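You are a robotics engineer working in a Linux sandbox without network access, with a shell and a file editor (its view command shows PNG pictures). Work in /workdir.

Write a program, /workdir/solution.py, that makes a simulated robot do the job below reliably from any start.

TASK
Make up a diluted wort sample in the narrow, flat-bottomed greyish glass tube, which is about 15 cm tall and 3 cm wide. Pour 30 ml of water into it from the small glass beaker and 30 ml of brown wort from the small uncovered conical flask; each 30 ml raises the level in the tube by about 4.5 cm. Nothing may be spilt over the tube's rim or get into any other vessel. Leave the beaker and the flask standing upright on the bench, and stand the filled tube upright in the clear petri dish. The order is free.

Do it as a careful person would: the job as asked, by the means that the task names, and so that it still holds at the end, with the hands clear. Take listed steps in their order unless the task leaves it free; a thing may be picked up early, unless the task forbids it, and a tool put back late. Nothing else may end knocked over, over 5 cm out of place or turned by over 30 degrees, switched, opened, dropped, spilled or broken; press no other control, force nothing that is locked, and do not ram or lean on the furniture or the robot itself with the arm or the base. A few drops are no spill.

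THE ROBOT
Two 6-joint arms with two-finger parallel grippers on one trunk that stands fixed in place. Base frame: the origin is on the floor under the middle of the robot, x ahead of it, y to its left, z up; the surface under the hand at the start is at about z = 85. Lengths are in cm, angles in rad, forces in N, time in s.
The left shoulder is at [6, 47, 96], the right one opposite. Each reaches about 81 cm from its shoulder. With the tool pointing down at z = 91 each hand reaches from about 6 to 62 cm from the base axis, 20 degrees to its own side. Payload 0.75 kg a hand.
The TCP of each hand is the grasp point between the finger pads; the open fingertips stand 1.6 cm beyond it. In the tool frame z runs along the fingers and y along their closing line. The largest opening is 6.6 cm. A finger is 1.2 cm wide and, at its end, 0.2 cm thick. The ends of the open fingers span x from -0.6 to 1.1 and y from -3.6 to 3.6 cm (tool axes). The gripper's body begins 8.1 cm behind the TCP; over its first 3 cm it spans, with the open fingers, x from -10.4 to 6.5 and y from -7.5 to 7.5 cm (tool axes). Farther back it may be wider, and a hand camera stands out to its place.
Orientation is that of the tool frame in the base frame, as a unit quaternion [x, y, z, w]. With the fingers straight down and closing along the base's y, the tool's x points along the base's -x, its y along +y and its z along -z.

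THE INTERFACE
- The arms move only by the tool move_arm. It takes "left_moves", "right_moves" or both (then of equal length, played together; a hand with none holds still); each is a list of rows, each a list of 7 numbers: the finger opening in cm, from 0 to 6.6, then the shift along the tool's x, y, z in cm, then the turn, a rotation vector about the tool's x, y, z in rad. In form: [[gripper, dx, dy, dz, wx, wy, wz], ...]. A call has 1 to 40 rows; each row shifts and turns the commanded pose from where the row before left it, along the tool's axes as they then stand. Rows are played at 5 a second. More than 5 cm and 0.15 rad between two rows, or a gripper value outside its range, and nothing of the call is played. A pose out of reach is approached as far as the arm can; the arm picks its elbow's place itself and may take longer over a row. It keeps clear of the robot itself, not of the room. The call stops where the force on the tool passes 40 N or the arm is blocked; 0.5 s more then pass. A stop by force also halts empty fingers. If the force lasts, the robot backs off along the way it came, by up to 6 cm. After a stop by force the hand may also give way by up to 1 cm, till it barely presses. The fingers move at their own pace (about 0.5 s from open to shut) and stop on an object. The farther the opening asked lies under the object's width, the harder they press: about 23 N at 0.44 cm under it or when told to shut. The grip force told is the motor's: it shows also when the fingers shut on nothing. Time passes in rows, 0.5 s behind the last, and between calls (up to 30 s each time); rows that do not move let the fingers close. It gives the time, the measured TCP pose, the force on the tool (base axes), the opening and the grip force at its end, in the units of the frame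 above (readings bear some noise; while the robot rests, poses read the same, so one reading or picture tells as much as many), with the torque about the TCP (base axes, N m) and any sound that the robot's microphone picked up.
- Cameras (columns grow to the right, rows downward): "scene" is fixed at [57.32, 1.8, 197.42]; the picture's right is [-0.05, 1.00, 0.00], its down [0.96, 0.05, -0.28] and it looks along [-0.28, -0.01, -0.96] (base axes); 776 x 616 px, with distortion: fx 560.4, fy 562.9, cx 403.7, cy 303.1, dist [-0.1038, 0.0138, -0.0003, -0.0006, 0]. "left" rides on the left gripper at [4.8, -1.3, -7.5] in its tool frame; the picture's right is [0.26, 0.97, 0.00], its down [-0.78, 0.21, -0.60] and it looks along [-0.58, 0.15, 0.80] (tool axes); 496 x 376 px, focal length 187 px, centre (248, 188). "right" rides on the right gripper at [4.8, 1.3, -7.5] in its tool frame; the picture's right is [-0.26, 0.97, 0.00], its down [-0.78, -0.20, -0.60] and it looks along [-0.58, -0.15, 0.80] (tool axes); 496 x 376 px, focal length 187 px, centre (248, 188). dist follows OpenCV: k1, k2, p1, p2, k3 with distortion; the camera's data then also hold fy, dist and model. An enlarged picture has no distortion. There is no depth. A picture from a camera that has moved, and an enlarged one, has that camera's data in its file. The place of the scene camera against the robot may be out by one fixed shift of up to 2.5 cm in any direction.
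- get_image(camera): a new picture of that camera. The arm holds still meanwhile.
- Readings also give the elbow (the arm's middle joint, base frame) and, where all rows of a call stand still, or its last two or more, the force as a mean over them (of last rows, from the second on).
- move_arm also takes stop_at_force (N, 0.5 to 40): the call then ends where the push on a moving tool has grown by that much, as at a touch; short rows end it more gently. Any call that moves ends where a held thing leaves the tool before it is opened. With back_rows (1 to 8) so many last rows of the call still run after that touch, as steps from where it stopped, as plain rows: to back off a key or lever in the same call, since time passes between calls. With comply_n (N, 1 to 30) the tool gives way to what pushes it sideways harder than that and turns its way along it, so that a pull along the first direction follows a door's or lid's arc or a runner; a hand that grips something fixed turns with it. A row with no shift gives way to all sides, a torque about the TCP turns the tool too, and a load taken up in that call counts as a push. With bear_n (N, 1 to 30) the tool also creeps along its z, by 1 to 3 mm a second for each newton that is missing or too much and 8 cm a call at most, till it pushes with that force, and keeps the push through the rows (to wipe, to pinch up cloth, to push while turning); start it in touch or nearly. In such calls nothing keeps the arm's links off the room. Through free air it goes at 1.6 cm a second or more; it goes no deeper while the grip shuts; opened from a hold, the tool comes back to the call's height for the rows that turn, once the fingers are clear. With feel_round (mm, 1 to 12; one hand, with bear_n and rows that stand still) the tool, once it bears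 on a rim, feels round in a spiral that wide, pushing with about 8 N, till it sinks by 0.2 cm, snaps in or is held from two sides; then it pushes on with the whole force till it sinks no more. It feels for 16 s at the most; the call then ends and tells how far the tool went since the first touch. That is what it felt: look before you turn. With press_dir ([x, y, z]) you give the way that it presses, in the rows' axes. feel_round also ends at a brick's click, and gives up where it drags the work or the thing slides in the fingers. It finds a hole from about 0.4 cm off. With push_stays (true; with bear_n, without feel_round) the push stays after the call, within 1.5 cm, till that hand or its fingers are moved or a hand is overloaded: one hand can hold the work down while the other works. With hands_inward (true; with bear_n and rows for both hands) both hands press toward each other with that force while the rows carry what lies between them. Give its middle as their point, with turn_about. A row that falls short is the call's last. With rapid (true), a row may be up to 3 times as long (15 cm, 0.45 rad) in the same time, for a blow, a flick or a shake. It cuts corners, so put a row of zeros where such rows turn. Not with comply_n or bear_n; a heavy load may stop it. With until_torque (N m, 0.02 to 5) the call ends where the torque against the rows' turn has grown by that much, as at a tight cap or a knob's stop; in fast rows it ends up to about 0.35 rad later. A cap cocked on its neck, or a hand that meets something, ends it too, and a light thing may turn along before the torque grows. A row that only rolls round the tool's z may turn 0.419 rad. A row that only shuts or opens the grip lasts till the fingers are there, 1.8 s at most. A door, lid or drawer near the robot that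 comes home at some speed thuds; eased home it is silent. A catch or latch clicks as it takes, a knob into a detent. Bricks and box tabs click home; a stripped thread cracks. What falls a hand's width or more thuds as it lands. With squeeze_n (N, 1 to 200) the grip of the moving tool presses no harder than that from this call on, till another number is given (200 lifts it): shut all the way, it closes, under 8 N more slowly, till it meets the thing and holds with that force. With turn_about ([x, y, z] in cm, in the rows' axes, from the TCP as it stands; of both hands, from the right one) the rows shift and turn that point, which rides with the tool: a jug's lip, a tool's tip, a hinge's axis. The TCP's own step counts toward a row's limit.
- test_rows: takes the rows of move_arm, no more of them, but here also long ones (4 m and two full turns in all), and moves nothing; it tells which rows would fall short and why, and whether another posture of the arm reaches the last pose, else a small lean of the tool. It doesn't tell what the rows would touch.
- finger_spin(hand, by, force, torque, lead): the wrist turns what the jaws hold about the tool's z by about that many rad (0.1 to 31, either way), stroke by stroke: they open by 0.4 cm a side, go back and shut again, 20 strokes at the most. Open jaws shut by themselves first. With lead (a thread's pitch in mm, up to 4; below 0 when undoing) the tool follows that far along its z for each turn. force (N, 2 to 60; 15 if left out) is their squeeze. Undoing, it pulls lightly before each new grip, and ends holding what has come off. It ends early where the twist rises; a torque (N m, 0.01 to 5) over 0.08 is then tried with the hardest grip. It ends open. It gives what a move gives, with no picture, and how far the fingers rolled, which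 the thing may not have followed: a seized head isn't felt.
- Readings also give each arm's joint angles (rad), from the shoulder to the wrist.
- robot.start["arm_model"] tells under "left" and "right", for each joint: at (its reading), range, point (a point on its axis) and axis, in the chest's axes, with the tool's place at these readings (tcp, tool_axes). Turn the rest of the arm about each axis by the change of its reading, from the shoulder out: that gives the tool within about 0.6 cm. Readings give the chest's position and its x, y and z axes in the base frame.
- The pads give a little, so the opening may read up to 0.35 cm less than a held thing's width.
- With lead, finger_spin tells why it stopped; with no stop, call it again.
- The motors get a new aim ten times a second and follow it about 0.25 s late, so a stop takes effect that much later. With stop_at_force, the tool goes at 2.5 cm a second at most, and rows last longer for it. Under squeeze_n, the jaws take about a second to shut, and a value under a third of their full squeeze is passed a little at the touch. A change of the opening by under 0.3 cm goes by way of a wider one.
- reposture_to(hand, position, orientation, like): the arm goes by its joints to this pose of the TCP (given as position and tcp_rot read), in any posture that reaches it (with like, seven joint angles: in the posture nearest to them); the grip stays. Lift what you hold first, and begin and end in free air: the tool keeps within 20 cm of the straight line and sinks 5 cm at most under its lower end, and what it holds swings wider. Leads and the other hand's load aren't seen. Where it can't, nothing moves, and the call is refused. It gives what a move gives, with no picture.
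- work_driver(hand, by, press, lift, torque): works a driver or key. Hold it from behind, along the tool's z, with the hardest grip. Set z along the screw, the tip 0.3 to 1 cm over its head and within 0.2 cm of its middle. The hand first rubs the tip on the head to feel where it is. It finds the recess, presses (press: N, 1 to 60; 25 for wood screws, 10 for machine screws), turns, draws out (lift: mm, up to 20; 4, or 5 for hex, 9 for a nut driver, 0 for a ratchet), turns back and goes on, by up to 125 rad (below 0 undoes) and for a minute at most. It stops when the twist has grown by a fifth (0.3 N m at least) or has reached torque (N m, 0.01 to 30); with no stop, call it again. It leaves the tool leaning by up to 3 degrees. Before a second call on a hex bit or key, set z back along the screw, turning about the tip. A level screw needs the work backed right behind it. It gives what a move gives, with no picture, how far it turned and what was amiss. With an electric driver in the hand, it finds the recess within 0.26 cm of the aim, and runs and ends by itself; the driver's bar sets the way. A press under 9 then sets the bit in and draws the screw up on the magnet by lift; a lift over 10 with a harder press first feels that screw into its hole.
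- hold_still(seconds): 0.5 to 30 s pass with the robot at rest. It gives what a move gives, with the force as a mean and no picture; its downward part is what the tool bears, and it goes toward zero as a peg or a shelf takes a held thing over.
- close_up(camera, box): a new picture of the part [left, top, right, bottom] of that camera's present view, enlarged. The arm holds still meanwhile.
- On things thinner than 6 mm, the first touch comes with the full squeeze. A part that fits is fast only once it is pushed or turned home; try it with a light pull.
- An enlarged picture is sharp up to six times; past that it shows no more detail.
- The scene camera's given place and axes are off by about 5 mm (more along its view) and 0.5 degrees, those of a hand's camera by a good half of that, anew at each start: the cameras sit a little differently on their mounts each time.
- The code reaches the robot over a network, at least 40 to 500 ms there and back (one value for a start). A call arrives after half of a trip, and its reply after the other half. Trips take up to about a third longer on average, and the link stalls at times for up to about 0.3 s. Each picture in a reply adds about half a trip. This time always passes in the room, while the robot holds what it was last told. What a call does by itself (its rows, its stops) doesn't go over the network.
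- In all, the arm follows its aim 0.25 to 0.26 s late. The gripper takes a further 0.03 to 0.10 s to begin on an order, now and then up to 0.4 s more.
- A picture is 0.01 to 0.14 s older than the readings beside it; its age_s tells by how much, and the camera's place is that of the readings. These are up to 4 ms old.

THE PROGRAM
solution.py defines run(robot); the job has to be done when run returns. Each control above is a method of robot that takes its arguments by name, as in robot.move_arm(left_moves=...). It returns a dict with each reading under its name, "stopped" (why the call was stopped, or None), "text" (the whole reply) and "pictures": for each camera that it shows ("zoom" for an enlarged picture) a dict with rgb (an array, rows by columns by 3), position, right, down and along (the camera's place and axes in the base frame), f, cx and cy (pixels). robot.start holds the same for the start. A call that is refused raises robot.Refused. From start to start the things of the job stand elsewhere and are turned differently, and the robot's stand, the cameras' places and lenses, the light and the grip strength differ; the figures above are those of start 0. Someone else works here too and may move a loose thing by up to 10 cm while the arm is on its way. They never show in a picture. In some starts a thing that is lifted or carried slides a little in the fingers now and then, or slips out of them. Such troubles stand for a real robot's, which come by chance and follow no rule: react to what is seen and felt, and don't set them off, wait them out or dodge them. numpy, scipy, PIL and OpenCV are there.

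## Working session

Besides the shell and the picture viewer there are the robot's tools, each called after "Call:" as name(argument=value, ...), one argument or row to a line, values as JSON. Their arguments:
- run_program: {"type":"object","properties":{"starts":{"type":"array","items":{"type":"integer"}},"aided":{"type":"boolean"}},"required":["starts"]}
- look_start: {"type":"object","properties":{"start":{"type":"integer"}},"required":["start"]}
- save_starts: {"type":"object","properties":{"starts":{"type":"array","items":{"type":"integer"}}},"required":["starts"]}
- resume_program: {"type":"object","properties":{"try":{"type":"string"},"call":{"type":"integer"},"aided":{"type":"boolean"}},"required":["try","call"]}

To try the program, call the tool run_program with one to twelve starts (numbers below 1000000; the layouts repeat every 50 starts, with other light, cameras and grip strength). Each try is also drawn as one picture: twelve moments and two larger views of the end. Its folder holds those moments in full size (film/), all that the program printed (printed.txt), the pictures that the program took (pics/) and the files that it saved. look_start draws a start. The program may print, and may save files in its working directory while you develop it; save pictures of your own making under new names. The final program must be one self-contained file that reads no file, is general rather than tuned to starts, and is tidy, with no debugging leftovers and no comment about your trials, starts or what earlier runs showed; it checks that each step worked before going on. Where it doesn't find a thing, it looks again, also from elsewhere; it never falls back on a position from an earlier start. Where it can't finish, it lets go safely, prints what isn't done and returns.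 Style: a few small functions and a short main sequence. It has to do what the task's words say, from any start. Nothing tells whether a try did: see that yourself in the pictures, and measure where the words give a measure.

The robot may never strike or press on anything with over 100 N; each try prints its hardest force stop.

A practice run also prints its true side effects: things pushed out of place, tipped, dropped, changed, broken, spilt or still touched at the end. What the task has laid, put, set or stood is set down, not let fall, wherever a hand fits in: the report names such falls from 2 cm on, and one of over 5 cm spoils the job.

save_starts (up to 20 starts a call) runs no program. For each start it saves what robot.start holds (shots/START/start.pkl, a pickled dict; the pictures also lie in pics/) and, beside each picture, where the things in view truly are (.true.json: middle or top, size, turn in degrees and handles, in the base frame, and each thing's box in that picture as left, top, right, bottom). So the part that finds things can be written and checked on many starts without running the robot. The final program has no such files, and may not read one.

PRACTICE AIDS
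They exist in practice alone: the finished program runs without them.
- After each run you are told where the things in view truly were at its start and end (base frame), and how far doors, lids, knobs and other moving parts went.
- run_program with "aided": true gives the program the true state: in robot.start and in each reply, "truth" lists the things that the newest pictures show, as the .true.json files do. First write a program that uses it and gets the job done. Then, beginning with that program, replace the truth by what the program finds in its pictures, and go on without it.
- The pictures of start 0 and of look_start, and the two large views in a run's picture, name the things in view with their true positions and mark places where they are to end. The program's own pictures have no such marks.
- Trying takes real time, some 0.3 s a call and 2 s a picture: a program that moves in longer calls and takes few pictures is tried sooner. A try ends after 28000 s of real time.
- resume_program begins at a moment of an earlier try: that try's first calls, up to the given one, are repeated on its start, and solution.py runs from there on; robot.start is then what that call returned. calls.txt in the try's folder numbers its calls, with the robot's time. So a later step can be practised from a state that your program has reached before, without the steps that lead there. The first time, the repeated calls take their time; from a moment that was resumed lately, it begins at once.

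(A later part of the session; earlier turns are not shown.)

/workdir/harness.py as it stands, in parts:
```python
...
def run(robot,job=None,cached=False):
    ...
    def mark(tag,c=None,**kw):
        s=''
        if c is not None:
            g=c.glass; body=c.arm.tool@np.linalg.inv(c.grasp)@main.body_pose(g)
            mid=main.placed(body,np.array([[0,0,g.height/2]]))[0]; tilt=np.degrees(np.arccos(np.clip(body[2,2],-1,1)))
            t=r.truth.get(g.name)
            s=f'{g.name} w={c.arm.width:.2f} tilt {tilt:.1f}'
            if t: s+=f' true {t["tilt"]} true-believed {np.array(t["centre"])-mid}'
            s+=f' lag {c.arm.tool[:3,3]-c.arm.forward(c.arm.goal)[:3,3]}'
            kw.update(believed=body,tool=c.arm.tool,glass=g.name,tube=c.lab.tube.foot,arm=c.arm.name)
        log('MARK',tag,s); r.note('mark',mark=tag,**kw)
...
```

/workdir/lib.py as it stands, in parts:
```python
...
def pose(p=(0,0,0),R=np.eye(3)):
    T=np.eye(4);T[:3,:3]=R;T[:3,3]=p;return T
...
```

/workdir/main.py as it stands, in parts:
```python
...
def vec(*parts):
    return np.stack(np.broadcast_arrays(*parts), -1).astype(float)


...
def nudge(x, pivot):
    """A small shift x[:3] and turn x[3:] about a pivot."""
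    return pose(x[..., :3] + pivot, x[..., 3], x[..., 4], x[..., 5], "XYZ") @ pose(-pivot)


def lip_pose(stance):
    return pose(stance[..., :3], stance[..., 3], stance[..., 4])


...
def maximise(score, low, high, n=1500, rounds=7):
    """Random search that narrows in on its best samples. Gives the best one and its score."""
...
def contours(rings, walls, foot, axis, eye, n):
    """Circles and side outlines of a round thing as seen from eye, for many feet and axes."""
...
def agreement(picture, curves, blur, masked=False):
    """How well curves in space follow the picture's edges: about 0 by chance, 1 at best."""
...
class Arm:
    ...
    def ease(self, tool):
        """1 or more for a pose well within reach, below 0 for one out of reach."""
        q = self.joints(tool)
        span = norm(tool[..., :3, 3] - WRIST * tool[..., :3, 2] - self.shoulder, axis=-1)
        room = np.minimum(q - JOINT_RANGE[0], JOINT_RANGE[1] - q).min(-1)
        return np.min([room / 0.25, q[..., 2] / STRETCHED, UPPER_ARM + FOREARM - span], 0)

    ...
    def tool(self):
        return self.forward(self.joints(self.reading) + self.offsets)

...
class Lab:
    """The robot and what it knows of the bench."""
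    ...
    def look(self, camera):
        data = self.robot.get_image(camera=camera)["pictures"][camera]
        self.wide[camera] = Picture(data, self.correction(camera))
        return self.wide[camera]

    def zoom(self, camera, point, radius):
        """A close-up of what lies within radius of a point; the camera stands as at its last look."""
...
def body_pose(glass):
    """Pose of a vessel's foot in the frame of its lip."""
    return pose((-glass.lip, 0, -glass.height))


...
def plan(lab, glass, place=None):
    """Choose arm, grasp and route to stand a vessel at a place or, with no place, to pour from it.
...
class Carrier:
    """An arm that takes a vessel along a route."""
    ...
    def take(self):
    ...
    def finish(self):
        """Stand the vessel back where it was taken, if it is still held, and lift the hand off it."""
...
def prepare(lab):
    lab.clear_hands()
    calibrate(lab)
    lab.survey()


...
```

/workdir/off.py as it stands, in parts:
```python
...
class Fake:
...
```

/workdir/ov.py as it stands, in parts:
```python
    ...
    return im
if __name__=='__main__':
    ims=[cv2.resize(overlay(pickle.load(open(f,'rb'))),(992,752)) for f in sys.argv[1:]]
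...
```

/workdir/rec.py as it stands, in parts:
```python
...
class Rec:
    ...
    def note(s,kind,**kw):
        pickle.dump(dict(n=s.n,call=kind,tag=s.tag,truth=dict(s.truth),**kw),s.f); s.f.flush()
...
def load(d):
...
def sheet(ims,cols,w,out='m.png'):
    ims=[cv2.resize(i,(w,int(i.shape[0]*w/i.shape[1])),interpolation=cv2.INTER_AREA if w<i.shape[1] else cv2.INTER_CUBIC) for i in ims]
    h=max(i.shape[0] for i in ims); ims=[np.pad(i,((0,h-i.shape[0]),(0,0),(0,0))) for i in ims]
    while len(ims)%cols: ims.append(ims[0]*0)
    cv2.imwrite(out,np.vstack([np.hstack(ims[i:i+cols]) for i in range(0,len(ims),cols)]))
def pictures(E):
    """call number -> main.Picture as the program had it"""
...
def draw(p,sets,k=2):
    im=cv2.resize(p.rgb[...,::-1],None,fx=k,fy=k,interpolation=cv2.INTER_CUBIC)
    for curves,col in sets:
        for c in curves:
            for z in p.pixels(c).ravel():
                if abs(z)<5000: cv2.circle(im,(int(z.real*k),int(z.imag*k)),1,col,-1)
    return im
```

```bash
cd /workdir; for d in runs/031*; do echo == $d; grep -E "calib|SKEW|heldfit|MISHAP|MARK (held|measured|down|released).* tube " $d/log.txt | awk '/MARK held tube/{on=1} /MARK down/{on=0} {if ($3!="heldfit" || on) print}' | sed 's/MARK //; s/true-believed//; s/  */ /g; s/ t=[0-9]*//; s/tube //' | cut -c1-120 | head -24; done
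```

```text
== runs/031_start477
#49 calib [ 0.73 0.66 -0.39] [-0.64 -0.44 -0.45 0.24 -0.24 0.32 -1.84 0.47 -2.2 -0.43 -1.1 0.72 0.57 0.9 0.13] 0.09
#84 SKEW -13.886786761421968 1.2980458488350546
#96 held w=2.78 tilt 0.6 true 15 [-0.37 1.2 -0.85] lag [-0.27 -0.16 -0.39]
#96 heldfit [0.48 0.22 0. ] [13.49 -0.11] 0.21 0.52
#97 measured w=2.78 tilt 1.1 true 2 [ 0.49 0.06 -0.94] lag [-0.2 -0.25 -1.2 ]
#98 held w=2.78 tilt 1.1 true 2 [ 0.49 0.06 -0.94] lag [-0.2 -0.25 -1.2 ]
#98 heldfit [-0.02 -0.22 0. ] [-0.02 0.14] 0.59 0.59
#99 measured w=2.78 tilt 1.1 true 2 [ 0.22 0.23 -0.92] lag [-0.13 -0.21 -1.32]
#102 held w=2.78 tilt 0.2 true 1 [ 0.24 0.18 -0.88] lag [ 0. 0. -0.12]
#109 down -0.5 w=2.78 tilt 1.2 true 1 [ 0.26 0.18 -0.9 ] lag [ 0.32 -0.07 1.4 ]
#113 released w=6.56 tilt 1.3 true 0 [ 0.26 0.36 -0.93] lag [ 0.25 -0.01 0.48]
#245 MISHAP the beaker slipped from the fingers
#340 SKEW 12.154206196747223 2.2009545511287456
#355 held w=3.13 tilt 0.6 true 11 [ 1.85 0.47 -2.07] lag [-0.22 0.37 -0.51]
#355 heldfit [-0.55 0.78 0. ] [11.15 -1.68] 0.25 0.54
#356 measured w=3.13 tilt 0.7 true 2 [ 0.13 -0.21 -2.09] lag [-0.1 0.26 -0.58]
#357 held w=3.13 tilt 0.7 true 2 [ 0.13 -0.21 -2.09] lag [-0.1 0.26 -0.58]
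#357 heldfit [-0.01 -0.35 0. ] [ 0.37 -0.23] 0.54 0.54
#358 measured w=3.13 tilt 0.8 true 2 [ 0.39 -0.19 -2.1 ] lag [-0.15 0.24 -0.38]
#363 held w=3.10 tilt 0.1 true 2 [ 0.37 -0.12 -2.21] lag [0.02 0.07 0.01]
#368 down 0.7 w=3.10 tilt 1.6 true 2 [ 0.21 -0.11 -2.16] lag [0.29 0.11 1.45]
#372 released w=6.59 tilt 1.5 true 0 [ 0.21 0.6 -1.95] lag [0.05 0.17 0.47]
== runs/031_start686
#48 calib [ 0.32 0.37 -0.92] [ 0.12 -0.52 0.07 0.4 0.02 -0.08 -1.09 0.16 -1.17 -0.91 -0.56 0.06 2.29 -0.28 -2.07] 0.068
#83 SKEW 11.751611601160292 1.1522010515533472
#100 held w=2.89 tilt 0.4 true 11 [ 0.08 -0.74 -1.13] lag [-0.19 -0.03 -0.12]
#100 heldfit [-0.19 -0.2 0. ] [11.96 0.63] 0.16 0.31
#101 measured w=2.87 tilt 0.4 true 1 [-0.3 0.04 -1.22] lag [-0.11 -0.01 -0.13]
#102 held w=2.87 tilt 0.4 true 1 [-0.3 0.04 -1.22] lag [-0.11 -0.01 -0.13]
#102 heldfit [ 0.13 -0.06 0. ] [ 3.07 -1.41] 0.2 0.22
#103 measured w=2.87 tilt 0.4 true 1 [-0.3 0.05 -1.24] lag [-0.11 -0.02 -0.11]
#106 held w=2.87 tilt 0.1 true 0 [-0.2 0.09 -1.22] lag [ 0.1 -0.05 0.12]
#111 down 0.7 w=2.87 tilt 0.6 true 0 [-0.21 0.05 -1.2 ] lag [ 0.22 -0.07 0.5 ]
#115 released w=6.57 tilt 0.5 true 0 [-0.29 -0.07 -1.03] lag [ 0.19 -0.09 0.26]
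#319 SKEW 8.792812447112265 0.6676656697002455
#333 held w=2.96 tilt 1.0 true 8 [ 0.56 0.5 -0.31] lag [ 0.2 0.28 -0.72]
#333 heldfit [0.18 0. 0. ] [ 9.17 -0.12] 0.22 0.32
#334 measured w=2.96 tilt 1.4 true 1 [ 0.03 0.49 -0.47] lag [ 0.23 0.14 -2.26]
#335 held w=2.96 tilt 1.4 true 1 [ 0.03 0.49 -0.47] lag [ 0.23 0.14 -2.26]
#335 heldfit [ 0.12 -0.35 0. ] [-6.18 -1.91] 0.24 0.28
#336 measured w=2.96 tilt 1.6 true 5 [ 0.45 0.95 -0.32] lag [ 0.21 -0.01 -2.23]
#337 held w=2.96 tilt 1.6 true 5 [ 0.45 0.95 -0.32] lag [ 0.21 -0.01 -2.23]
#337 heldfit [ 0.07 -0.43 0. ] [-5.92 -1. ] 0.27 0.29
#338 measured w=2.96 tilt 1.1 true 12 [ 1.11 1.47 -0.18] lag [ 0.14 0.04 -1.86]
#344 held w=2.96 tilt 0.3 true 13 [ 1.07 1.49 -0.12] lag [0.01 0.05 0.22]
#352 down -1.1 w=2.96 tilt 1.4 true 14 [ 1.06 1.45 -0.14] lag [ 0.15 -0.02 1.76]
#356 released w=6.57 tilt 2.1 true 37 [-1.49 0.14 -1.65] lag [ 0.25 -0.08 2.2 ]
== runs/031_start803
#47 calib [ 1.59 1.06 -0.55] [-0.15 -0.26 -0.43 -0.44 -0.02 -0.24 -1.33 -1.35 -1.37 -0.09 -0.15 0.28 -2.24 2.15 -2.12] 0
#52 SKEW 12.030546889626143 0.90315813636206
#64 held w=2.92 tilt 1.0 true 11 [ 0.33 -0.3 -0.66] lag [ 0.11 -0.02 -0.56]
#64 heldfit [0.14 0.07 0. ] [11.9 -0.32] 0.25 0.46
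#65 measured w=2.92 tilt 0.8 true 1 [ 0.28 0.72 -0.76] lag [ 0.06 -0.02 -0.76]
#66 held w=2.92 tilt 0.8 true 1 [ 0.28 0.62 -0.76] lag [ 0.06 -0.02 -0.76]
#66 heldfit [ 0.08 -0.11 0. ] [0.26 0.09] 0.31 0.3
#67 measured w=2.92 tilt 0.9 true 1 [ 0.39 0.64 -0.76] lag [-0.03 -0.04 -0.66]
#71 held w=2.92 tilt 0.2 true 0 [ 0.35 0.59 -0.78] lag [-0.02 0.04 -0.12]
#78 down -0.5 w=2.92 tilt 1.4 true 1 [ 0.38 0.75 -0.76] lag [ 0.23 -0.12 1.26]
#82 released w=6.59 tilt 0.9 true 0 [ 0.19 0.52 -0.63] lag [0.26 0.04 0.42]
#294 SKEW 12.968399470599252 1.5390162265687948
#314 held w=2.96 tilt 0.5 true 13 [ 1.14 1.61 -1.43] lag [-0.06 0.01 0.09]
#314 heldfit [-0.3 -0.05 0. ] [13.33 -0.84] 0.15 0.29
#315 measured w=2.96 tilt 0.5 true 1 [ 0.21 0.65 -1.61] lag [-0.02 0.16 0.08]
#316 held w=2.96 tilt 0.5 true 1 [ 0.21 0.65 -1.61] lag [-0.02 0.16 0.08]
#316 heldfit [ 0.12 -0.24 0. ] [ 2.92 -1.88] 0.23 0.2
#317 measured w=2.96 tilt 0.3 true 4 [-0.11 0.83 -1.71] lag [-0.1 0.2 0.08]
#321 MISHAP stopped in row 4 (right hand): the force on the tool passed its limit at 40 N (the readings are from after t
#325 held w=2.96 tilt 0.5 true 4 [ 0.22 0.57 -1.57] lag [-0.19 -0.16 0.45]
#325 heldfit [-0.15 -0.04 0. ] [-3.57 1.89] 0.26 0.26
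#326 measured w=2.96 tilt 0.7 true 1 [ 0.74 0.45 -1.58] lag [-0.31 -0.16 0.46]
#329 held w=2.96 tilt 0.2 true 1 [ 0.62 0.46 -1.58] lag [-0.06 0.04 0.18]
#334 down 0.7 w=2.92 tilt 1.1 true 1 [ 0.6 0.46 -1.51] lag [0.31 0.12 0.81]
== runs/031_start808
#63 calib [ 0.21 -0.19 -0.04] [ 0.66 -0.1 -0.13 0.34 -0.53 -0.06 -0.23 0.38 -2.76 -0.96 -0.4 0.16 3.74 -1.03 1.72] 0.121
#68 SKEW -11.298333604215925 1.5442906219355013
#82 held w=2.81 tilt 0.6 true 11 [-1.2 0.16 -1.28] lag [ 0.06 -0.14 -0.45]
#82 heldfit [0.22 0.36 0. ] [10.51 1.17] 0.27 0.42
#83 measured w=2.81 tilt 0.8 true 1 [-0.09 -0.38 -1.4 ] lag [ 0.06 -0.42 -0.74]
#84 held w=2.81 tilt 0.8 true 1 [-0.09 -0.38 -1.4 ] lag [ 0.06 -0.42 -0.74]
#84 heldfit [ 0.14 -0.18 0. ] [ 0.26 -0.29] 0.55 0.55
#85 measured w=2.81 tilt 0.3 true 0 [-0.32 -0.47 -1.38] lag [ 0.1 -0.5 -0.66]
#89 held w=2.81 tilt 0.3 true 1 [-0.41 -0.54 -1.43] lag [ 0.03 0.07 -0.07]
#95 down 0.1 w=2.81 tilt 1.7 true 1 [-0.48 -0.58 -1.4 ] lag [ 0.19 -0.21 1.31]
#99 released w=6.60 tilt 1.7 true 0 [-0.38 -0.64 -1.38] lag [ 0.12 -0.2 0.64]
#311 SKEW -10.676805461525214 0.5788687136878231
#329 held w=2.94 tilt 0.6 true 11 [-0.57 0.03 -0.5 ] lag [-0.15 -0.15 -0.27]
#329 heldfit [ 0.02 -0.21 0. ] [ 6.29 -1.28] 0.34 0.38
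#330 measured w=2.94 tilt 1.0 true 5 [-0.53 -0.15 -0.57] lag [ 0.13 -0.3 -1.09]
#331 held w=2.94 tilt 1.0 true 5 [-0.53 -0.15 -0.57] lag [ 0.13 -0.3 -1.09]
#331 heldfit [0.11 0.33 0. ] [ 5.43 -1.08] 0.37 0.44
#332 measured w=2.94 tilt 0.6 true 2 [ 0.01 -0.66 -0.52] lag [-0.03 -0.38 -0.94]
#333 held w=2.94 tilt 0.6 true 2 [ 0.01 -0.66 -0.52] lag [-0.03 -0.38 -0.94]
#333 heldfit [-0.15 -0.1 0. ] [-1.39 1.54] 0.35 0.43
#334 measured w=2.94 tilt 0.7 true 1 [-0.09 -0.25 -0.55] lag [-0.02 -0.38 -0.92]
#340 held w=2.94 tilt 0.1 true 1 [-0.12 -0.28 -0.51] lag [ 0.07 0.05 -0.29]
#348 down -1.1 w=2.94 tilt 1.7 true 2 [-0.17 -0.36 -0.55] lag [ 0.22 -0.11 1.65]
#352 released w=6.60 tilt 1.7 true 0 [-0.06 -0.44 -0.72] lag [ 0.12 -0.1 1.35]
== runs/031_start813
#47 calib [-1.65 0.65 -0.58] [-0.3 0.08 1. 0.47 0.12 -0.2 0.61 2.14 0.3 1.58 0.22 -0.43 -1.86 -0.97 -1.71] 0.114
#52 SKEW 10.32985105918155 0.20664276047799449
#63 held w=2.88 tilt 0.7 true 10 [ 0.81 -0.53 0.11] lag [ 0.13 -0.04 -0.42]
#63 heldfit [0.15 0.36 0. ] [-6.3 1.22] 0.54 0.65
#64 measured w=2.88 tilt 0.7 true 4 [ 0.74 -0.63 0.08] lag [-0.2 -0.03 -0.29]
#65 held w=2.88 tilt 0.7 true 4 [ 0.74 -0.63 0.08] lag [-0.2 -0.03 -0.29]
#65 heldfit [-0.02 -0.29 0. ] [-4.6 -0.07] 0.67 0.67
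#66 measured w=2.88 tilt 0.4 true 1 [ 0.3 -0.38 0.08] lag [-0.26 -0.06 -0.19]
#67 held w=2.88 tilt 0.1 true 0 [ 0.3 -0.31 0.06] lag [-0.07 -0.02 -0.16]
#75 down -1.1 w=2.88 tilt 1.1 true 1 [ 0.25 -0.19 0.13] lag [ 0.32 -0.02 0.97]
#79 released w=6.57 tilt 1.8 true 0 [ 0.03 -0.21 -0.02] lag [0.21 0.05 0.25]
#277 SKEW 10.623706424211557 2.026721011025747
#292 held w=3.04 tilt 0.6 true 10 [ 0.51 -0.36 -1.92] lag [ 0.09 0.01 -0.23]
#292 heldfit [-0.17 0.27 0. ] [10.15 -0.39] 0.27 0.45
#293 measured w=3.04 tilt 0.8 true 1 [-0.37 -1.23 -1.97] lag [ 0.09 -0.02 -0.28]
#294 held w=3.04 tilt 0.8 true 1 [-0.37 -1.23 -1.97] lag [ 0.09 -0.02 -0.28]
#294 heldfit [ 0.04 -0.35 0. ] [ 0.49 -0.02] 0.41 0.41
#295 measured w=3.04 tilt 0.5 true 1 [-0.21 -1.03 -1.9 ] lag [ 0.2 -0.02 -0.35]
#299 held w=3.04 tilt 0.1 true 1 [-0.24 -1.05 -1.93] lag [ 0.12 0.01 -0.07]
#304 down 0.7 w=3.04 tilt 1.4 true 1 [-0.31 -0.99 -1.92] lag [0.02 0.3 1.22]
#308 released w=6.59 tilt 1.2 true 0 [-0.16 -0.91 -1.86] lag [-0.04 0.03 0.44]
== runs/031_start819
#46 calib [-0.18 -0.81 -0.95] [-0.25 -0.41 0.74 -0.69 0.19 -0.24 3.17 0.12 0.91 -0.41 -0.19 0.09 2.53 -2.26 -0.36] 0.097
#84 SKEW 10.323714387192437 1.0666974901070052
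#99 held w=3.03 tilt 0.4 true 11 [ 0.28 -0.62 -0.81] lag [-0.11 0.22 -0.11]
#99 heldfit [-0.15 -0.15 0. ] [8.19 2.19] 0.38 0.49
#100 measured w=3.03 tilt 0.2 true 4 [-0.21 -0.96 -0.86] lag [-0.21 0.03 0.14]
#101 held w=3.03 tilt 0.2 true 4 [-0.21 -0.86 -0.96] lag [-0.21 0.03 0.14]
#101 heldfit [0.05 0.26 0. ] [6.3 0.03] 0.3 0.31
#102 measured w=3.03 tilt 0.1 true 5 [-0.97 -0.87 -0.94] lag [-0.16 0.03 0.12]
#103 held w=3.03 tilt 0.1 true 5 [-0.97 -0.87 -0.94] lag [-0.16 0.03 0.12]
#103 heldfit [0.06 0.05 0. ] [-3.98 0.35] 0.3 0.25
#104 measured w=3.03 tilt 0.4 true 4 [-0.72 -0.87 -0.89] lag [-0.11 0.16 -0.33]
#107 held w=3.03 tilt 0.2 true 3 [-0.71 -0.87 -0.92] lag [-0.02 -0.15 -0.08]
#113 down 0.1 w=3.03 tilt 0.6 true 3 [-0.67 -0.9 -0.86] lag [0.21 0.14 0.86]
#117 released w=6.59 tilt 0.6 true 0 [-0.71 -1.3 -1.04] lag [ 0.15 0.14 -0.21]
#324 SKEW 13.764085712515504 1.850256196317581
#342 MISHAP the dish is not seen where it was
#346 held w=2.92 tilt 0.8 true 14 [ 0.67 -0.09 -1.61] lag [ 0.08 0.22 -0.43]
#346 heldfit [ 0.06 -0.6 0. ] [-6.3 0.35] 0.54 0.64
#347 measured w=2.92 tilt 0.4 true 7 [-0.41 -0.6 -1.61] lag [-0.01 0.09 -0.42]
#348 held w=2.92 tilt 0.4 true 7 [-0.41 -0.6 -1.61] lag [-0.01 0.09 -0.42]
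#348 heldfit [0.03 0.25 0. ] [-6.3 0.88] 0.54 0.61
#349 measured w=2.92 tilt 0.2 true 1 [-0.74 -0.63 -1.65] lag [-0.09 0.02 -0.28]
#350 held w=2.92 tilt 0.2 true 1 [-0.74 -0.63 -1.65] lag [-0.09 0.02 -0.28]
#350 heldfit [-0.12 0.36 0. ] [-4.81 0.94] 0.33 0.31
```

```bash
cd /workdir; cat > h2.py <<'E'
import rec,main as M,numpy as np,off,cam,cv2,glob,sys
from main import *
lab=M.Lab(off.Fake(cam.load(0)[0])); g=lab.tube
def cases(*pre):
    for d in sorted(sum((glob.glob('runs/'+p+'*') for p in pre),[])):
        E=rec.load(d); P=rec.pictures(E)
        for e in E:
            if e.get('mark')=='held' and e['glass']=='tube' and e['n'] in P:
                yield d[-3:]+':'+str(e['n']),P,e
if __name__=='__main__':
    ims=[]
    for name,P,e in cases('031'):
        if name in sys.argv[1:]:
            p=P[e['n']](); X=e['believed']
            im=rec.draw(p,[(contours(g.rings,g.profile,X[:3,3],X[:3,2],p.eye,45),(0,0,255))],1); cv2.putText(im,name,(5,30),0,1,(0,255,255),2); ims.append(im[0:560,100:680] if 0 else im)
    rec.sheet(ims,3,520)
E
python3 h2.py 686:102 686:333 686:335 686:337 803:316 819:101 819:103 819:350 808:329
```

```text
(no output)
```

View /workdir/m.png

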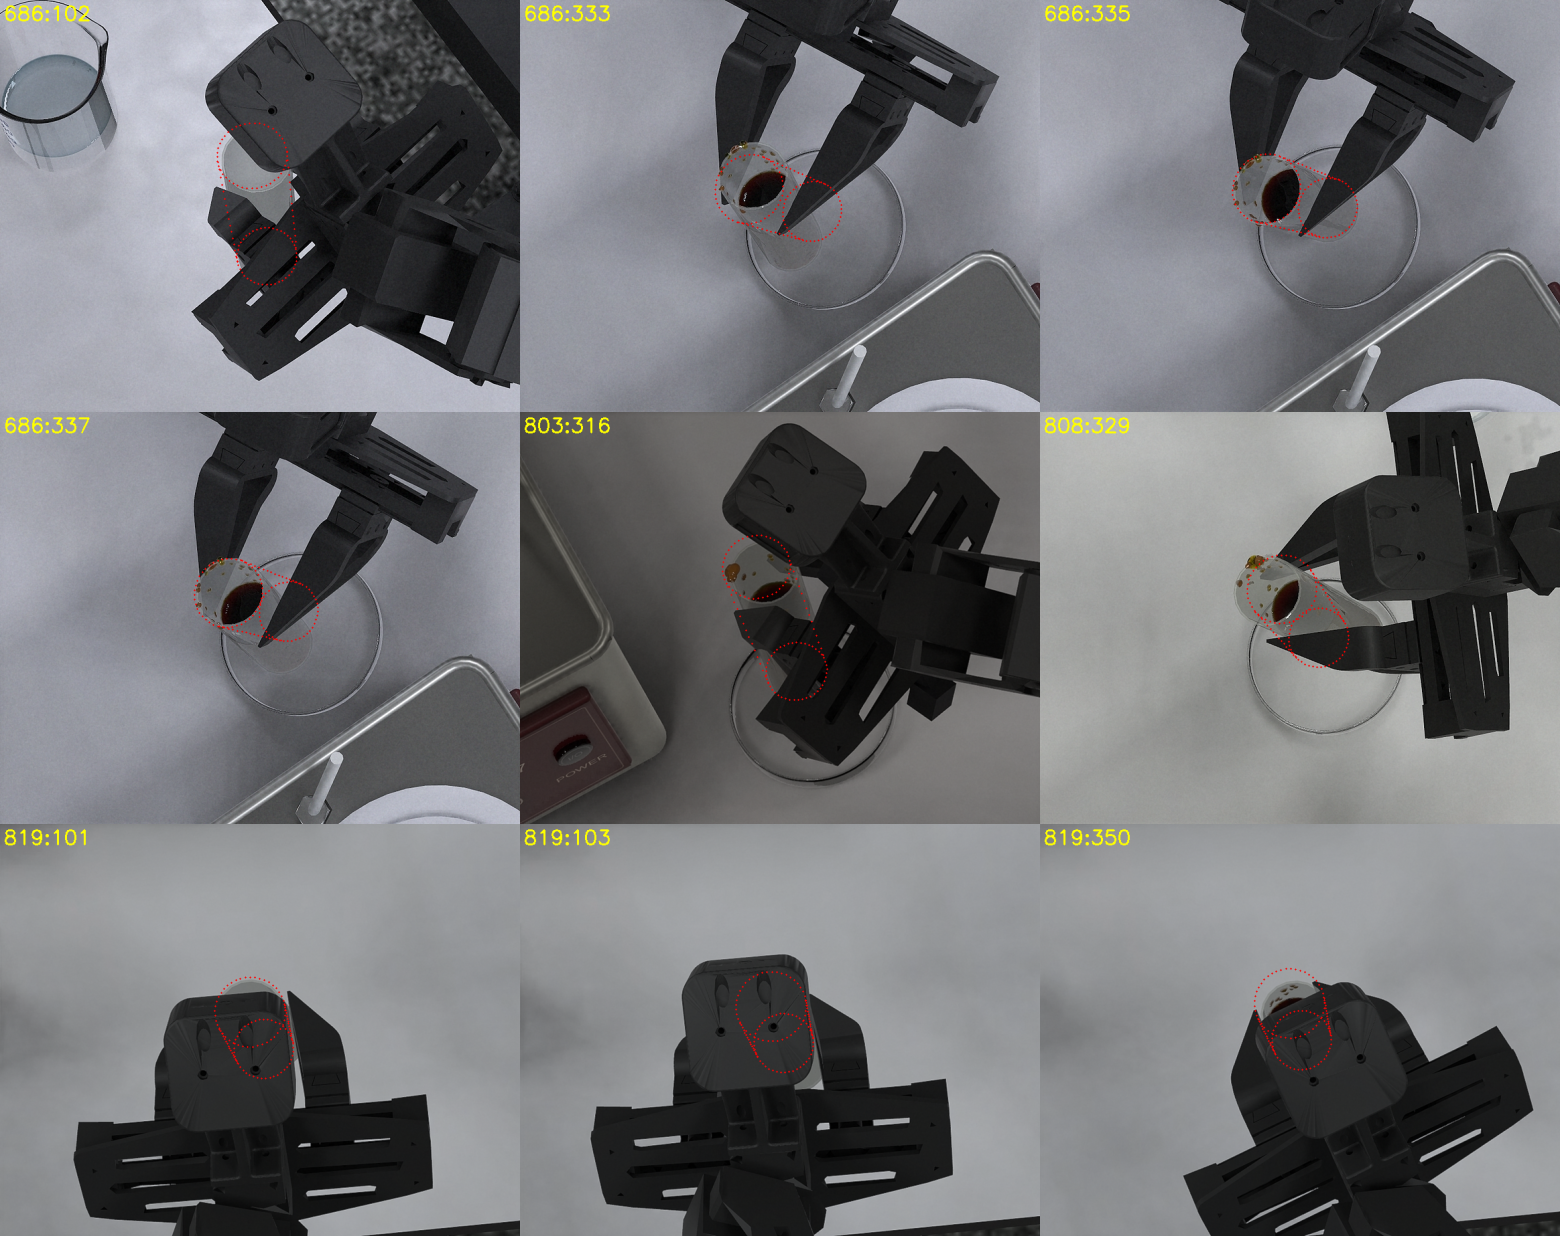

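```bash
cd /workdir; cat > solution.py <<'E'
import sys; sys.path.insert(0,'/workdir')
import importlib, harness, numpy as np, os
importlib.reload(harness)
def job(r):
    import main as M
    g=np.random.default_rng(int(os.getcwd().split('start')[-1]))
    lab=M.Lab(r); M.prepare(lab); t=lab.tube
    for i in range(4):
        p=g.uniform(.17,.8); t.pitch=(p,p+.1)
        hand=M.plan(lab,t,t.foot); nominal=hand.grasp
        d=g.uniform(.1,.26)*(1 if p<0.4 else g.choice([-1,1]))*(i>0); dz=g.uniform(0,2.3)*(i>0)
        odd=M.pose((0,0,dz))@nominal@M.pose(b=d)
        if hand.arm.ease(M.lip_pose(hand.route[:2])@odd).min()<0.5: continue
        hand.grasp=odd; hand.take(); a=hand.arm
        lab.look(a.name); lab.zoom(a.name,a.tool[:3,3]-3*M.UP,5)
        r.note('mark',mark='lean',tool=a.tool,believed=a.tool@M.inv(nominal)@M.body_pose(t),real=a.tool@M.inv(odd)@M.body_pose(t),d=d,dz=dz,p=p)
        hand.glass=lab.flask if 0 else t; M.Carrier.straighten=lambda s:None
        hand.finish(); t.foot=np.r_[r.truth['tube']['centre'][:2],85]
def run(robot): harness.run(robot,job,True)
E
```

```text
(no output)
```

Call:
run_program(
  starts=[477,686,803,808,813,819],
  aided=true,
)

```text
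start 477: the program ran to its end; ended at 187 s after 126 calls; force stops 0; side effects: none; picture: runs/032_start477/film.png
truly, at the start (base frame, cm): small beaker middle [47.3, -0.8, 89.8], turned 105.0 degrees; comparison tube middle [45.8, 12.5, 92.5], turned 68.0 degrees; culture bench top [60.0, -35.0, 85.0], turned 180.0 degrees; small wort flask middle [41.8, 22.3, 92.1], turned 180.0 degrees; petri dish middle [60.6, -14.4, 85.7], turned 122.0 degrees; paper cover middle [40.5, 64.6, 101.3], turned -177.0 degrees; paper cover middle [52.2, 48.0, 101.0], turned -177.0 degrees; paper cover middle [52.1, 59.5, 100.9], turned -156.0 degrees; paper cover middle [44.3, 37.3, 89.3], turned 180.0 degrees; large wort flask middle [40.5, 64.6, 93.8], turned -177.0 degrees; large wort flask middle [52.2, 48.0, 93.8], turned -177.0 degrees; large water flask middle [52.1, 59.5, 93.8], turned -156.0 degrees; paper cover middle [52.4, 72.5, 100.9], turned -157.0 degrees; bath lid middle [69.8, 52.1, 104.4], turned -160.0 degrees; bath ring middle [69.8, 52.1, 103.2], turned 180.0 degrees; large water flask middle [52.4, 72.5, 93.8], turned -157.0 degrees
truly, at the end (base frame, cm): small beaker middle [47.3, -0.8, 89.8], turned 105.0 degrees; comparison tube middle [46.3, 12.3, 92.5], turned 69.0 degrees; culture bench top [60.0, -35.0, 85.0], turned 180.0 degrees; small wort flask middle [41.8, 22.3, 92.1], turned 180.0 degrees; petri dish middle [60.6, -14.4, 85.7], turned 122.0 degrees; bath temperature dial middle [59.7, 17.4, 94.9], turned to 0.0 degrees (shut 0.0, open 300.0); bath lid middle [69.8, 16.9, 104.4], turned -132.0 degrees; bath ring middle [69.8, 16.9, 103.2], turned 180.0 degrees; paper cover middle [44.3, 37.3, 89.3], turned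 180.0 degrees; bath lid middle [69.8, 34.5, 104.4], turned -126.0 degrees; bath ring middle [69.8, 34.5, 103.2], turned 180.0 degrees; paper cover middle [52.2, 48.0, 101.0], turned -177.0 degrees; bath lid middle [84.6, 16.9, 104.4], turned -155.0 degrees; bath ring middle [84.6, 16.9, 103.2], turned 180.0 degrees; large wort flask middle [52.2, 48.0, 93.8], turned -177.0 degrees; water bath middle [76.8, 34.5, 97.2], turned 180.0 degrees
truly, parts that move: bath temperature dial turns from 0 (shut) to 300 (open) degrees: 0 at the start, 0 to 0 on the way, 0 at the end; second bench drawer slides from 0 (shut) to 360 (open) mm: 30 at the start, 30 to 30 on the way, 30 at the end; third bench drawer slides from 0 (shut) to 360 (open) mm: 0 at the start, 0 to 0 on the way, 0 at the end; bath power button slides from 0 (shut) to 2 (open) mm: -0 at the start, -0 to -0 on the way, -0 at the end

start 686: the program ran to its end; ended at 198 s after 125 calls; force stops 0; side effects: none; picture: runs/032_start686/film.png
truly, at the start (base frame, cm): small beaker middle [51.1, -7.7, 89.8], turned -20.0 degrees; comparison tube middle [44.5, 9.3, 92.5], turned -19.0 degrees; culture bench top [55.0, -30.0, 85.0], turned -180.0 degrees; small wort flask middle [39.3, 22.4, 92.1], turned -83.0 degrees; petri dish middle [64.2, 4.3, 85.7], turned -51.0 degrees; paper cover middle [47.2, 53.0, 101.0], turned -177.0 degrees; paper cover middle [35.5, 69.6, 101.3], turned -177.0 degrees; paper cover middle [39.3, 42.3, 89.3], turned 180.0 degrees; paper cover middle [47.1, 64.5, 100.9], turned -155.0 degrees; thin glass rod middle [56.9, -55.8, 109.2], turned 180.0 degrees; large wort flask middle [47.2, 53.0, 93.8], turned -177.0 degrees; indicator flask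 middle [56.4, -56.0, 104.5], turned 180.0 degrees; hot plate dial middle [44.4, -63.5, 93.1], turned to 0.0 degrees (shut 0.0, open 270.0); large wort flask middle [35.5, 69.6, 93.8], turned -177.0 degrees; large water flask middle [47.1, 64.5, 93.8], turned -155.0 degrees; bath lid middle [64.8, 39.5, 104.4], turned -126.0 degrees
truly, at the end (base frame, cm): small beaker middle [51.1, -7.7, 89.8], turned -20.0 degrees; comparison tube middle [45.0, 9.3, 92.5], turned -17.0 degrees; culture bench top [55.0, -30.0, 85.0], turned -180.0 degrees; small wort flask middle [39.3, 22.4, 92.1], turned -83.0 degrees; petri dish middle [64.2, 4.3, 85.7], turned -51.0 degrees; bath power button middle [55.4, 16.7, 95.2], slid to -0.0 (shut 0.0, open 0.2); bath temperature dial middle [54.7, 22.4, 94.9], turned to 0.0 degrees (shut 0.0, open 300.0); bath lid middle [64.8, 21.9, 104.4], turned -132.0 degrees; bath ring middle [64.8, 21.9, 103.2], turned -180.0 degrees; bath lid middle [64.8, 39.5, 104.4], turned -126.0 degrees; bath ring middle [64.8, 39.5, 103.2], turned -180.0 degrees; bath lid middle [79.6, 21.9, 104.4], turned -155.0 degrees; bath ring middle [79.6, 21.9, 103.2], turned -180.0 degrees; paper cover middle [39.3, 42.3, 89.3], turned 180.0 degrees
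truly, parts that move: hot plate dial turns from 0 (shut) to 270 (open) degrees: 0 at the start, 0 to 0 on the way, 0 at the end; bath power button slides from 0 (shut) to 2 (open) mm: -0 at the start, -0 to -0 on the way, -0 at the end; bath temperature dial turns from 0 (shut) to 300 (open) degrees: 0 at the start, 0 to 0 on the way, 0 at the end; second bench drawer slides from 0 (shut) to 360 (open) mm: 30 at the start, 30 to 30 on the way, 30 at the end

start 803: the program ran to its end; ended at 74 s after 39 calls; force stops 0; side effects: none; picture: runs/032_start803/film.png
truly, at the start (base frame, cm): small beaker middle [40.0, -10.7, 89.8], turned 31.0 degrees; comparison tube middle [33.6, 17.5, 92.5], turned 168.0 degrees; culture bench top [55.0, -30.0, 85.0], turned -180.0 degrees; small wort flask middle [45.4, 21.8, 92.1], turned -98.0 degrees; petri dish middle [54.9, 4.9, 85.7], turned 89.0 degrees; paper cover middle [47.2, 53.0, 101.0], turned -177.0 degrees; paper cover middle [35.5, 69.6, 101.3], turned -177.0 degrees; paper cover middle [39.3, 42.3, 89.3], turned 180.0 degrees; paper cover middle [47.1, 64.5, 100.9], turned -155.0 degrees; thin glass rod middle [56.9, -55.8, 109.2], turned 180.0 degrees; large wort flask middle [47.2, 53.0, 93.8], turned -177.0 degrees; indicator flask middle [56.4, -56.0, 104.5], turned 180.0 degrees; hot plate dial middle [44.4, -63.5, 93.1], turned to 0.0 degrees (shut 0.0, open 270.0); large wort flask middle [35.5, 69.6, 93.8], turned -177.0 degrees; large water flask middle [47.1, 64.5, 93.8], turned -155.0 degrees; bath lid middle [64.8, 39.5, 104.4], turned -126.0 degrees
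truly, at the end (base frame, cm): small beaker middle [40.0, -10.7, 89.8], turned 31.0 degrees; comparison tube middle [33.8, 17.4, 92.5], turned 168.0 degrees; culture bench top [55.0, -30.0, 85.0], turned -180.0 degrees; small wort flask middle [45.4, 21.8, 92.1], turned -98.0 degrees; petri dish middle [54.9, 4.9, 85.7], turned 89.0 degrees; bath temperature dial middle [54.7, 22.4, 94.9], turned to 0.0 degrees (shut 0.0, open 300.0); bath power button middle [55.4, 16.7, 95.2], slid to -0.0 (shut 0.0, open 0.2); paper cover middle [39.3, 42.3, 89.3], turned 180.0 degrees; bath ring middle [64.8, 21.9, 103.2], turned -180.0 degrees; bath lid middle [64.8, 21.9, 104.4], turned -132.0 degrees; second bench drawer middle [40.8, 33.5, 71.6], slid to 3.0 (shut 0.0, open 36.0); paper cover middle [47.2, 53.0, 101.0], turned -177.0 degrees; bath ring middle [64.8, 39.5, 103.2], turned -180.0 degrees; bath lid middle [64.8, 39.5, 104.4], turned -126.0 degrees; large wort flask middle [47.2, 53.0, 93.8], turned -177.0 degrees; third bench drawer middle [43.8, -9.5, 71.6], slid to 0.0 (shut 0.0, open 36.0)
truly, parts that move: hot plate dial turns from 0 (shut) to 270 (open) degrees: 0 at the start, 0 to 0 on the way, 0 at the end; bath power button slides from 0 (shut) to 2 (open) mm: -0 at the start, -0 to -0 on the way, -0 at the end; bath temperature dial turns from 0 (shut) to 300 (open) degrees: 0 at the start, 0 to 0 on the way, 0 at the end; second bench drawer slides from 0 (shut) to 360 (open) mm: 30 at the start, 30 to 30 on the way, 30 at the end; third bench drawer slides from 0 (shut) to 360 (open) mm: 0 at the start, 0 to 0 on the way, 0 at the end
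EXC Mishap('the tube is not seen where it was')

start 808: the program ran to its end; ended at 218 s after 124 calls; force stops 0; side effects: none; picture: runs/032_start808/film.png
truly, at the start (base frame, cm): small beaker middle [40.0, -11.8, 89.8], turned -41.0 degrees; comparison tube middle [44.9, 10.5, 92.5], turned 17.0 degrees; culture bench top [60.0, -30.0, 85.0], turned 180.0 degrees; small wort flask middle [48.0, 26.1, 92.1], turned 82.0 degrees; petri dish middle [55.8, -2.0, 85.7], turned 84.0 degrees; paper cover middle [52.2, 53.0, 101.0], turned -177.0 degrees; paper cover middle [40.5, 69.6, 101.3], turned -177.0 degrees; paper cover middle [44.3, 42.3, 89.3], turned 180.0 degrees; paper cover middle [52.1, 64.5, 100.9], turned -156.0 degrees; large wort flask middle [52.2, 53.0, 93.8], turned -177.0 degrees; large wort flask middle [40.5, 69.6, 93.8], turned -177.0 degrees; large water flask middle [52.1, 64.5, 93.8], turned -156.0 degrees; bath lid middle [69.8, 39.5, 104.4], turned -126.0 degrees; bath ring middle [69.8, 39.5, 103.2], turned 180.0 degrees; bath lid middle [69.8, 57.1, 104.4], turned -160.0 degrees; bath ring middle [69.8, 57.1, 103.2], turned 180.0 degrees
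truly, at the end (base frame, cm): small beaker middle [40.0, -11.8, 89.8], turned -41.0 degrees; comparison tube middle [46.4, 9.3, 92.5], turned 16.0 degrees; culture bench top [60.0, -30.0, 85.0], turned 180.0 degrees; small wort flask middle [48.0, 26.1, 92.1], turned 82.0 degrees; petri dish middle [55.8, -2.0, 85.7], turned 84.0 degrees; bath power button middle [60.4, 16.7, 95.2], slid to -0.0 (shut 0.0, open 0.2); bath temperature dial middle [59.7, 22.4, 94.9], turned to 0.0 degrees (shut 0.0, open 300.0); bath lid middle [69.8, 21.9, 104.4], turned -132.0 degrees; bath ring middle [69.8, 21.9, 103.2], turned 180.0 degrees; bath lid middle [69.8, 39.5, 104.4], turned -126.0 degrees; bath ring middle [69.8, 39.5, 103.2], turned 180.0 degrees; paper cover middle [44.3, 42.3, 89.3], turned 180.0 degrees; bath lid middle [84.6, 21.9, 104.4], turned -155.0 degrees; bath ring middle [84.6, 21.9, 103.2], turned 180.0 degrees
truly, parts that move: bath power button slides from 0 (shut) to 2 (open) mm: -0 at the start, -0 to -0 on the way, -0 at the end; bath temperature dial turns from 0 (shut) to 300 (open) degrees: 0 at the start, 0 to 0 on the way, 0 at the end; third bench drawer slides from 0 (shut) to 360 (open) mm: 0 at the start, 0 to 0 on the way, 0 at the end; second bench drawer slides from 0 (shut) to 360 (open) mm: 30 at the start, 30 to 30 on the way, 30 at the end

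start 813: the program ran to its end; ended at 155 s after 94 calls; force stops 0; side effects: none; picture: runs/032_start813/film.png
truly, at the start (base frame, cm): small beaker middle [34.7, -7.6, 89.8], turned 28.0 degrees; comparison tube middle [46.6, 3.5, 92.5], turned -48.0 degrees; culture bench top [55.0, -35.0, 85.0], turned 180.0 degrees; small wort flask middle [45.0, 19.4, 92.1], turned 125.0 degrees; petri dish middle [64.7, -22.1, 85.7], turned -112.0 degrees; paper cover middle [47.2, 48.0, 101.0], turned -177.0 degrees; paper cover middle [35.5, 64.6, 101.3], turned -177.0 degrees; paper cover middle [47.1, 59.5, 100.9], turned -156.0 degrees; paper cover middle [39.3, 37.3, 89.3], turned 180.0 degrees; large wort flask middle [47.2, 48.0, 93.8], turned -177.0 degrees; large wort flask middle [35.5, 64.6, 93.8], turned -177.0 degrees; large water flask middle [47.1, 59.5, 93.8], turned -156.0 degrees; paper cover middle [47.4, 72.5, 100.9], turned -157.0 degrees; bath lid middle [64.8, 52.1, 104.4], turned -160.0 degrees; bath ring middle [64.8, 52.1, 103.2], turned 180.0 degrees; bath lid middle [64.8, 34.5, 104.4], turned -126.0 degrees
truly, at the end (base frame, cm): small beaker middle [34.7, -7.6, 89.8], turned 28.0 degrees; comparison tube middle [47.9, 3.5, 92.5], turned -47.0 degrees; culture bench top [55.0, -35.0, 85.0], turned 180.0 degrees; small wort flask middle [45.0, 19.4, 92.1], turned 125.0 degrees; petri dish middle [64.7, -22.1, 85.7], turned -112.0 degrees; bath power button middle [55.4, 11.7, 95.2], slid to -0.0 (shut 0.0, open 0.2); bath lid middle [64.8, 16.9, 104.4], turned -132.0 degrees; bath ring middle [64.8, 16.9, 103.2], turned 180.0 degrees; bath temperature dial middle [54.7, 17.4, 94.9], turned to 0.0 degrees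 (shut 0.0, open 300.0); bath lid middle [79.6, 16.9, 104.4], turned -155.0 degrees; bath ring middle [79.6, 16.9, 103.2], turned 180.0 degrees; bath lid middle [64.8, 34.5, 104.4], turned -126.0 degrees; bath ring middle [64.8, 34.5, 103.2], turned 180.0 degrees; paper cover middle [39.3, 37.3, 89.3], turned 180.0 degrees
truly, parts that move: bath power button slides from 0 (shut) to 2 (open) mm: -0 at the start, -0 to -0 on the way, -0 at the end; bath temperature dial turns from 0 (shut) to 300 (open) degrees: 0 at the start, 0 to 0 on the way, 0 at the end; second bench drawer slides from 0 (shut) to 360 (open) mm: 30 at the start, 30 to 30 on the way, 30 at the end

start 819: the program ran to its end; ended at 126 s after 80 calls; force stops 0; side effects: none; picture: runs/032_start819/film.png
truly, at the start (base frame, cm): small beaker middle [47.8, -8.3, 89.8], turned 39.0 degrees; comparison tube middle [52.2, 3.6, 92.5], turned 26.0 degrees; culture bench top [55.0, -35.0, 85.0], turned 180.0 degrees; small wort flask middle [43.9, 18.0, 92.1], turned 176.0 degrees; petri dish middle [63.3, -5.3, 85.7], turned 40.0 degrees; paper cover middle [47.2, 48.0, 101.0], turned -177.0 degrees; paper cover middle [35.5, 64.6, 101.3], turned -177.0 degrees; paper cover middle [47.1, 59.5, 100.9], turned -156.0 degrees; paper cover middle [39.3, 37.3, 89.3], turned 180.0 degrees; large wort flask middle [47.2, 48.0, 93.8], turned -177.0 degrees; large wort flask middle [35.5, 64.6, 93.8], turned -177.0 degrees; large water flask middle [47.1, 59.5, 93.8], turned -156.0 degrees; paper cover middle [47.4, 72.5, 100.9], turned -157.0 degrees; bath lid middle [64.8, 52.1, 104.4], turned -160.0 degrees; bath ring middle [64.8, 52.1, 103.2], turned 180.0 degrees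; bath lid middle [64.8, 34.5, 104.4], turned -126.0 degrees
truly, at the end (base frame, cm): small beaker middle [47.8, -8.3, 89.8], turned 39.0 degrees; comparison tube middle [52.7, 3.5, 92.5], turned 25.0 degrees; culture bench top [55.0, -35.0, 85.0], turned 180.0 degrees; small wort flask middle [43.9, 18.0, 92.1], turned 176.0 degrees; petri dish middle [63.3, -5.3, 85.7], turned 40.0 degrees; bath power button middle [55.4, 11.7, 95.2], slid to -0.0 (shut 0.0, open 0.2); bath temperature dial middle [54.7, 17.4, 94.9], turned to 0.0 degrees (shut 0.0, open 300.0); bath ring middle [64.8, 16.9, 103.2], turned 180.0 degrees; bath lid middle [64.8, 16.9, 104.4], turned -132.0 degrees; bath ring middle [79.6, 16.9, 103.2], turned 180.0 degrees; bath lid middle [79.6, 16.9, 104.4], turned -155.0 degrees; bath ring middle [64.8, 34.5, 103.2], turned 180.0 degrees; bath lid middle [64.8, 34.5, 104.4], turned -126.0 degrees; third bench drawer middle [43.8, -14.5, 71.6], slid to 0.0 (shut 0.0, open 36.0); water bath middle [71.8, 34.5, 97.2], turned 180.0 degrees; paper cover middle [39.3, 37.3, 89.3], turned 180.0 degrees
truly, parts that move: bath power button slides from 0 (shut) to 2 (open) mm: -0 at the start, -0 to -0 on the way, -0 at the end; bath temperature dial turns from 0 (shut) to 300 (open) degrees: 0 at the start, 0 to 0 on the way, 0 at the end; third bench drawer slides from 0 (shut) to 360 (open) mm: 0 at the start, 0 to 0 on the way, 0 at the end; second bench drawer slides from 0 (shut) to 360 (open) mm: 30 at the start, 30 to 30 on the way, 30 at the end
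EXC Mishap('the tube is not seen where it was')
```

```bash
cd /workdir; cat > h3.py <<'E'
import rec,main as M,numpy as np,off,cam,cv2,glob,sys
from main import *
lab=M.Lab(off.Fake(cam.load(0)[0])); g=lab.tube
def cases(*pre):
    for d in sorted(sum((glob.glob('runs/'+p+'*') for p in pre),[])):
        E=rec.load(d); P=rec.pictures(E)
        for e in E:
            if e.get('mark')=='lean': yield d[-3:]+':'+str(e['n']),P,e
walls=((1.56,4.5),(1.56,11)); pivot=vec(0,0,11.2)
def fit(p,body,lean,blur):
    def match(x):
        T=body@nudge(x,pivot); return agreement(p,contours((),walls,T[:,:3,3],T[:,:3,2],p.eye,150),blur)
    reach=np.array([.4,1.3,0,lean,.05,0])
    return maximise(match,-reach,reach,6000,9)
if __name__=='__main__':
  ims=[]
  for name,P,e in cases('032'):
    w,z=P[e['n']-1](),P[e['n']](); B=e['believed']; true=Rotation.from_matrix((inv(B)@e['real'])[:3,:3]).as_rotvec()[0]
    o=f"{name} p {e['p']:.2f} true {np.degrees(true):5.1f} (t{e['truth']['tube']['tilt']})"
    for p,b in((w,1.0),(z,1.5)):
        x,s=fit(p,B,.35,b); x0,s0=fit(p,B,.03,b); o+=f" | {np.degrees(x[3]):5.1f} {np.degrees(x[4]):4.1f} {x[:2]} {s:.2f} {s0:.2f}"
    print(o); T=B@nudge(x,pivot)
    im=rec.draw(z,[(contours((),walls,T[:3,3],T[:3,2],z.eye,30),(0,0,255))],1)[::-1,::-1].copy(); cv2.putText(im,name,(5,30),0,1,(0,255,255),2); ims.append(im)
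  rec.sheet(ims,5,310)
E
python3 h3.py
```

```text
477:18 p 0.70 true  -0.0 (t1) |  -0.7 -0.1 [-0.01  0.35] 0.65 0.65 |  -0.1 -0.2 [-0.01  0.38] 0.61 0.61
477:48 p 0.77 true  -8.7 (t0) |  -8.5  1.1 [-0.01  0.79] 0.69 0.68 |  -7.6  1.3 [-0.01  0.82] 0.68 0.60
477:77 p 0.27 true  -8.2 (t1) |  -8.2  1.8 [-0.03  0.74] 0.63 0.57 |  -8.4  1.8 [-0.03  0.78] 0.53 0.44
477:109 p 0.18 true  -7.7 (t1) |  -6.3  1.6 [-0.04  0.56] 0.60 0.56 |  -8.2  1.2 [-0.09  0.78] 0.51 0.43
686:17 p 0.49 true  -0.0 (t1) |   4.0  0.3 [-0.18  0.56] 0.60 0.60 |   0.2  0.3 [-0.17  0.69] 0.54 0.53
686:48 p 0.35 true  -5.9 (t1) |  -6.3  2.2 [-0.05  0.66] 0.56 0.53 |  -6.9  2.1 [-0.06  0.75] 0.51 0.44
686:78 p 0.59 true  -9.0 (t1) |  -7.2  2.0 [-0.07  0.27] 0.59 0.54 |  -8.6  1.8 [-0.1   0.43] 0.50 0.42
686:108 p 0.28 true -13.4 (t1) | -10.9  2.2 [-0.06  0.33] 0.47 0.38 | -12.9  2.0 [-0.05  0.47] 0.41 0.30
803:17 p 0.51 true   0.0 (t0) |   0.8  0.3 [-0.1  -0.69] 0.58 0.58 |   0.0  0.1 [-0.14 -0.57] 0.49 0.49
808:18 p 0.44 true   0.0 (t0) |   0.2 -0.7 [-0.04 -0.03] 0.61 0.61 |   2.4 -0.7 [-0.03 -0.26] 0.53 0.54
808:48 p 0.33 true  -8.1 (t1) |  -1.7  0.2 [ 0.03 -0.41] 0.60 0.60 |  -2.6 -0.0 [-0.01 -0.41] 0.58 0.58
808:74 p 0.42 true  -7.1 (t1) |  -5.2 -1.2 [-0.02  0.02] 0.60 0.58 |  -7.7 -1.6 [-0.03  0.17] 0.54 0.50
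808:106 p 0.49 true  -8.4 (t2) |   2.0 -2.8 [ 0.01 -0.07] 0.71 0.70 |  -7.0 -2.5 [0.02 0.77] 0.60 0.59
813:17 p 0.34 true  -0.0 (t2) |  -0.3 -2.7 [-0.12 -0.57] 0.71 0.71 |   0.3 -2.6 [-0.12 -0.55] 0.68 0.68
813:44 p 0.37 true -13.8 (t1) | -14.7 -0.5 [0.05 0.72] 0.77 0.59 | -14.5 -0.4 [0.05 0.69] 0.75 0.58
813:77 p 0.48 true -11.0 (t0) | -10.8  0.2 [0.11 0.69] 0.77 0.66 | -10.2  0.2 [0.09 0.68] 0.69 0.59
819:17 p 0.34 true   0.0 (t1) |   2.8  1.6 [ 0.26 -0.22] 0.55 0.55 |   0.3  1.2 [0.21 0.06] 0.53 0.53
819:51 p 0.69 true -13.1 (t3) | -11.8 -2.9 [ 0.15 -0.11] 0.76 0.64 | -12.8 -2.9 [ 0.15 -0.03] 0.72 0.54
```

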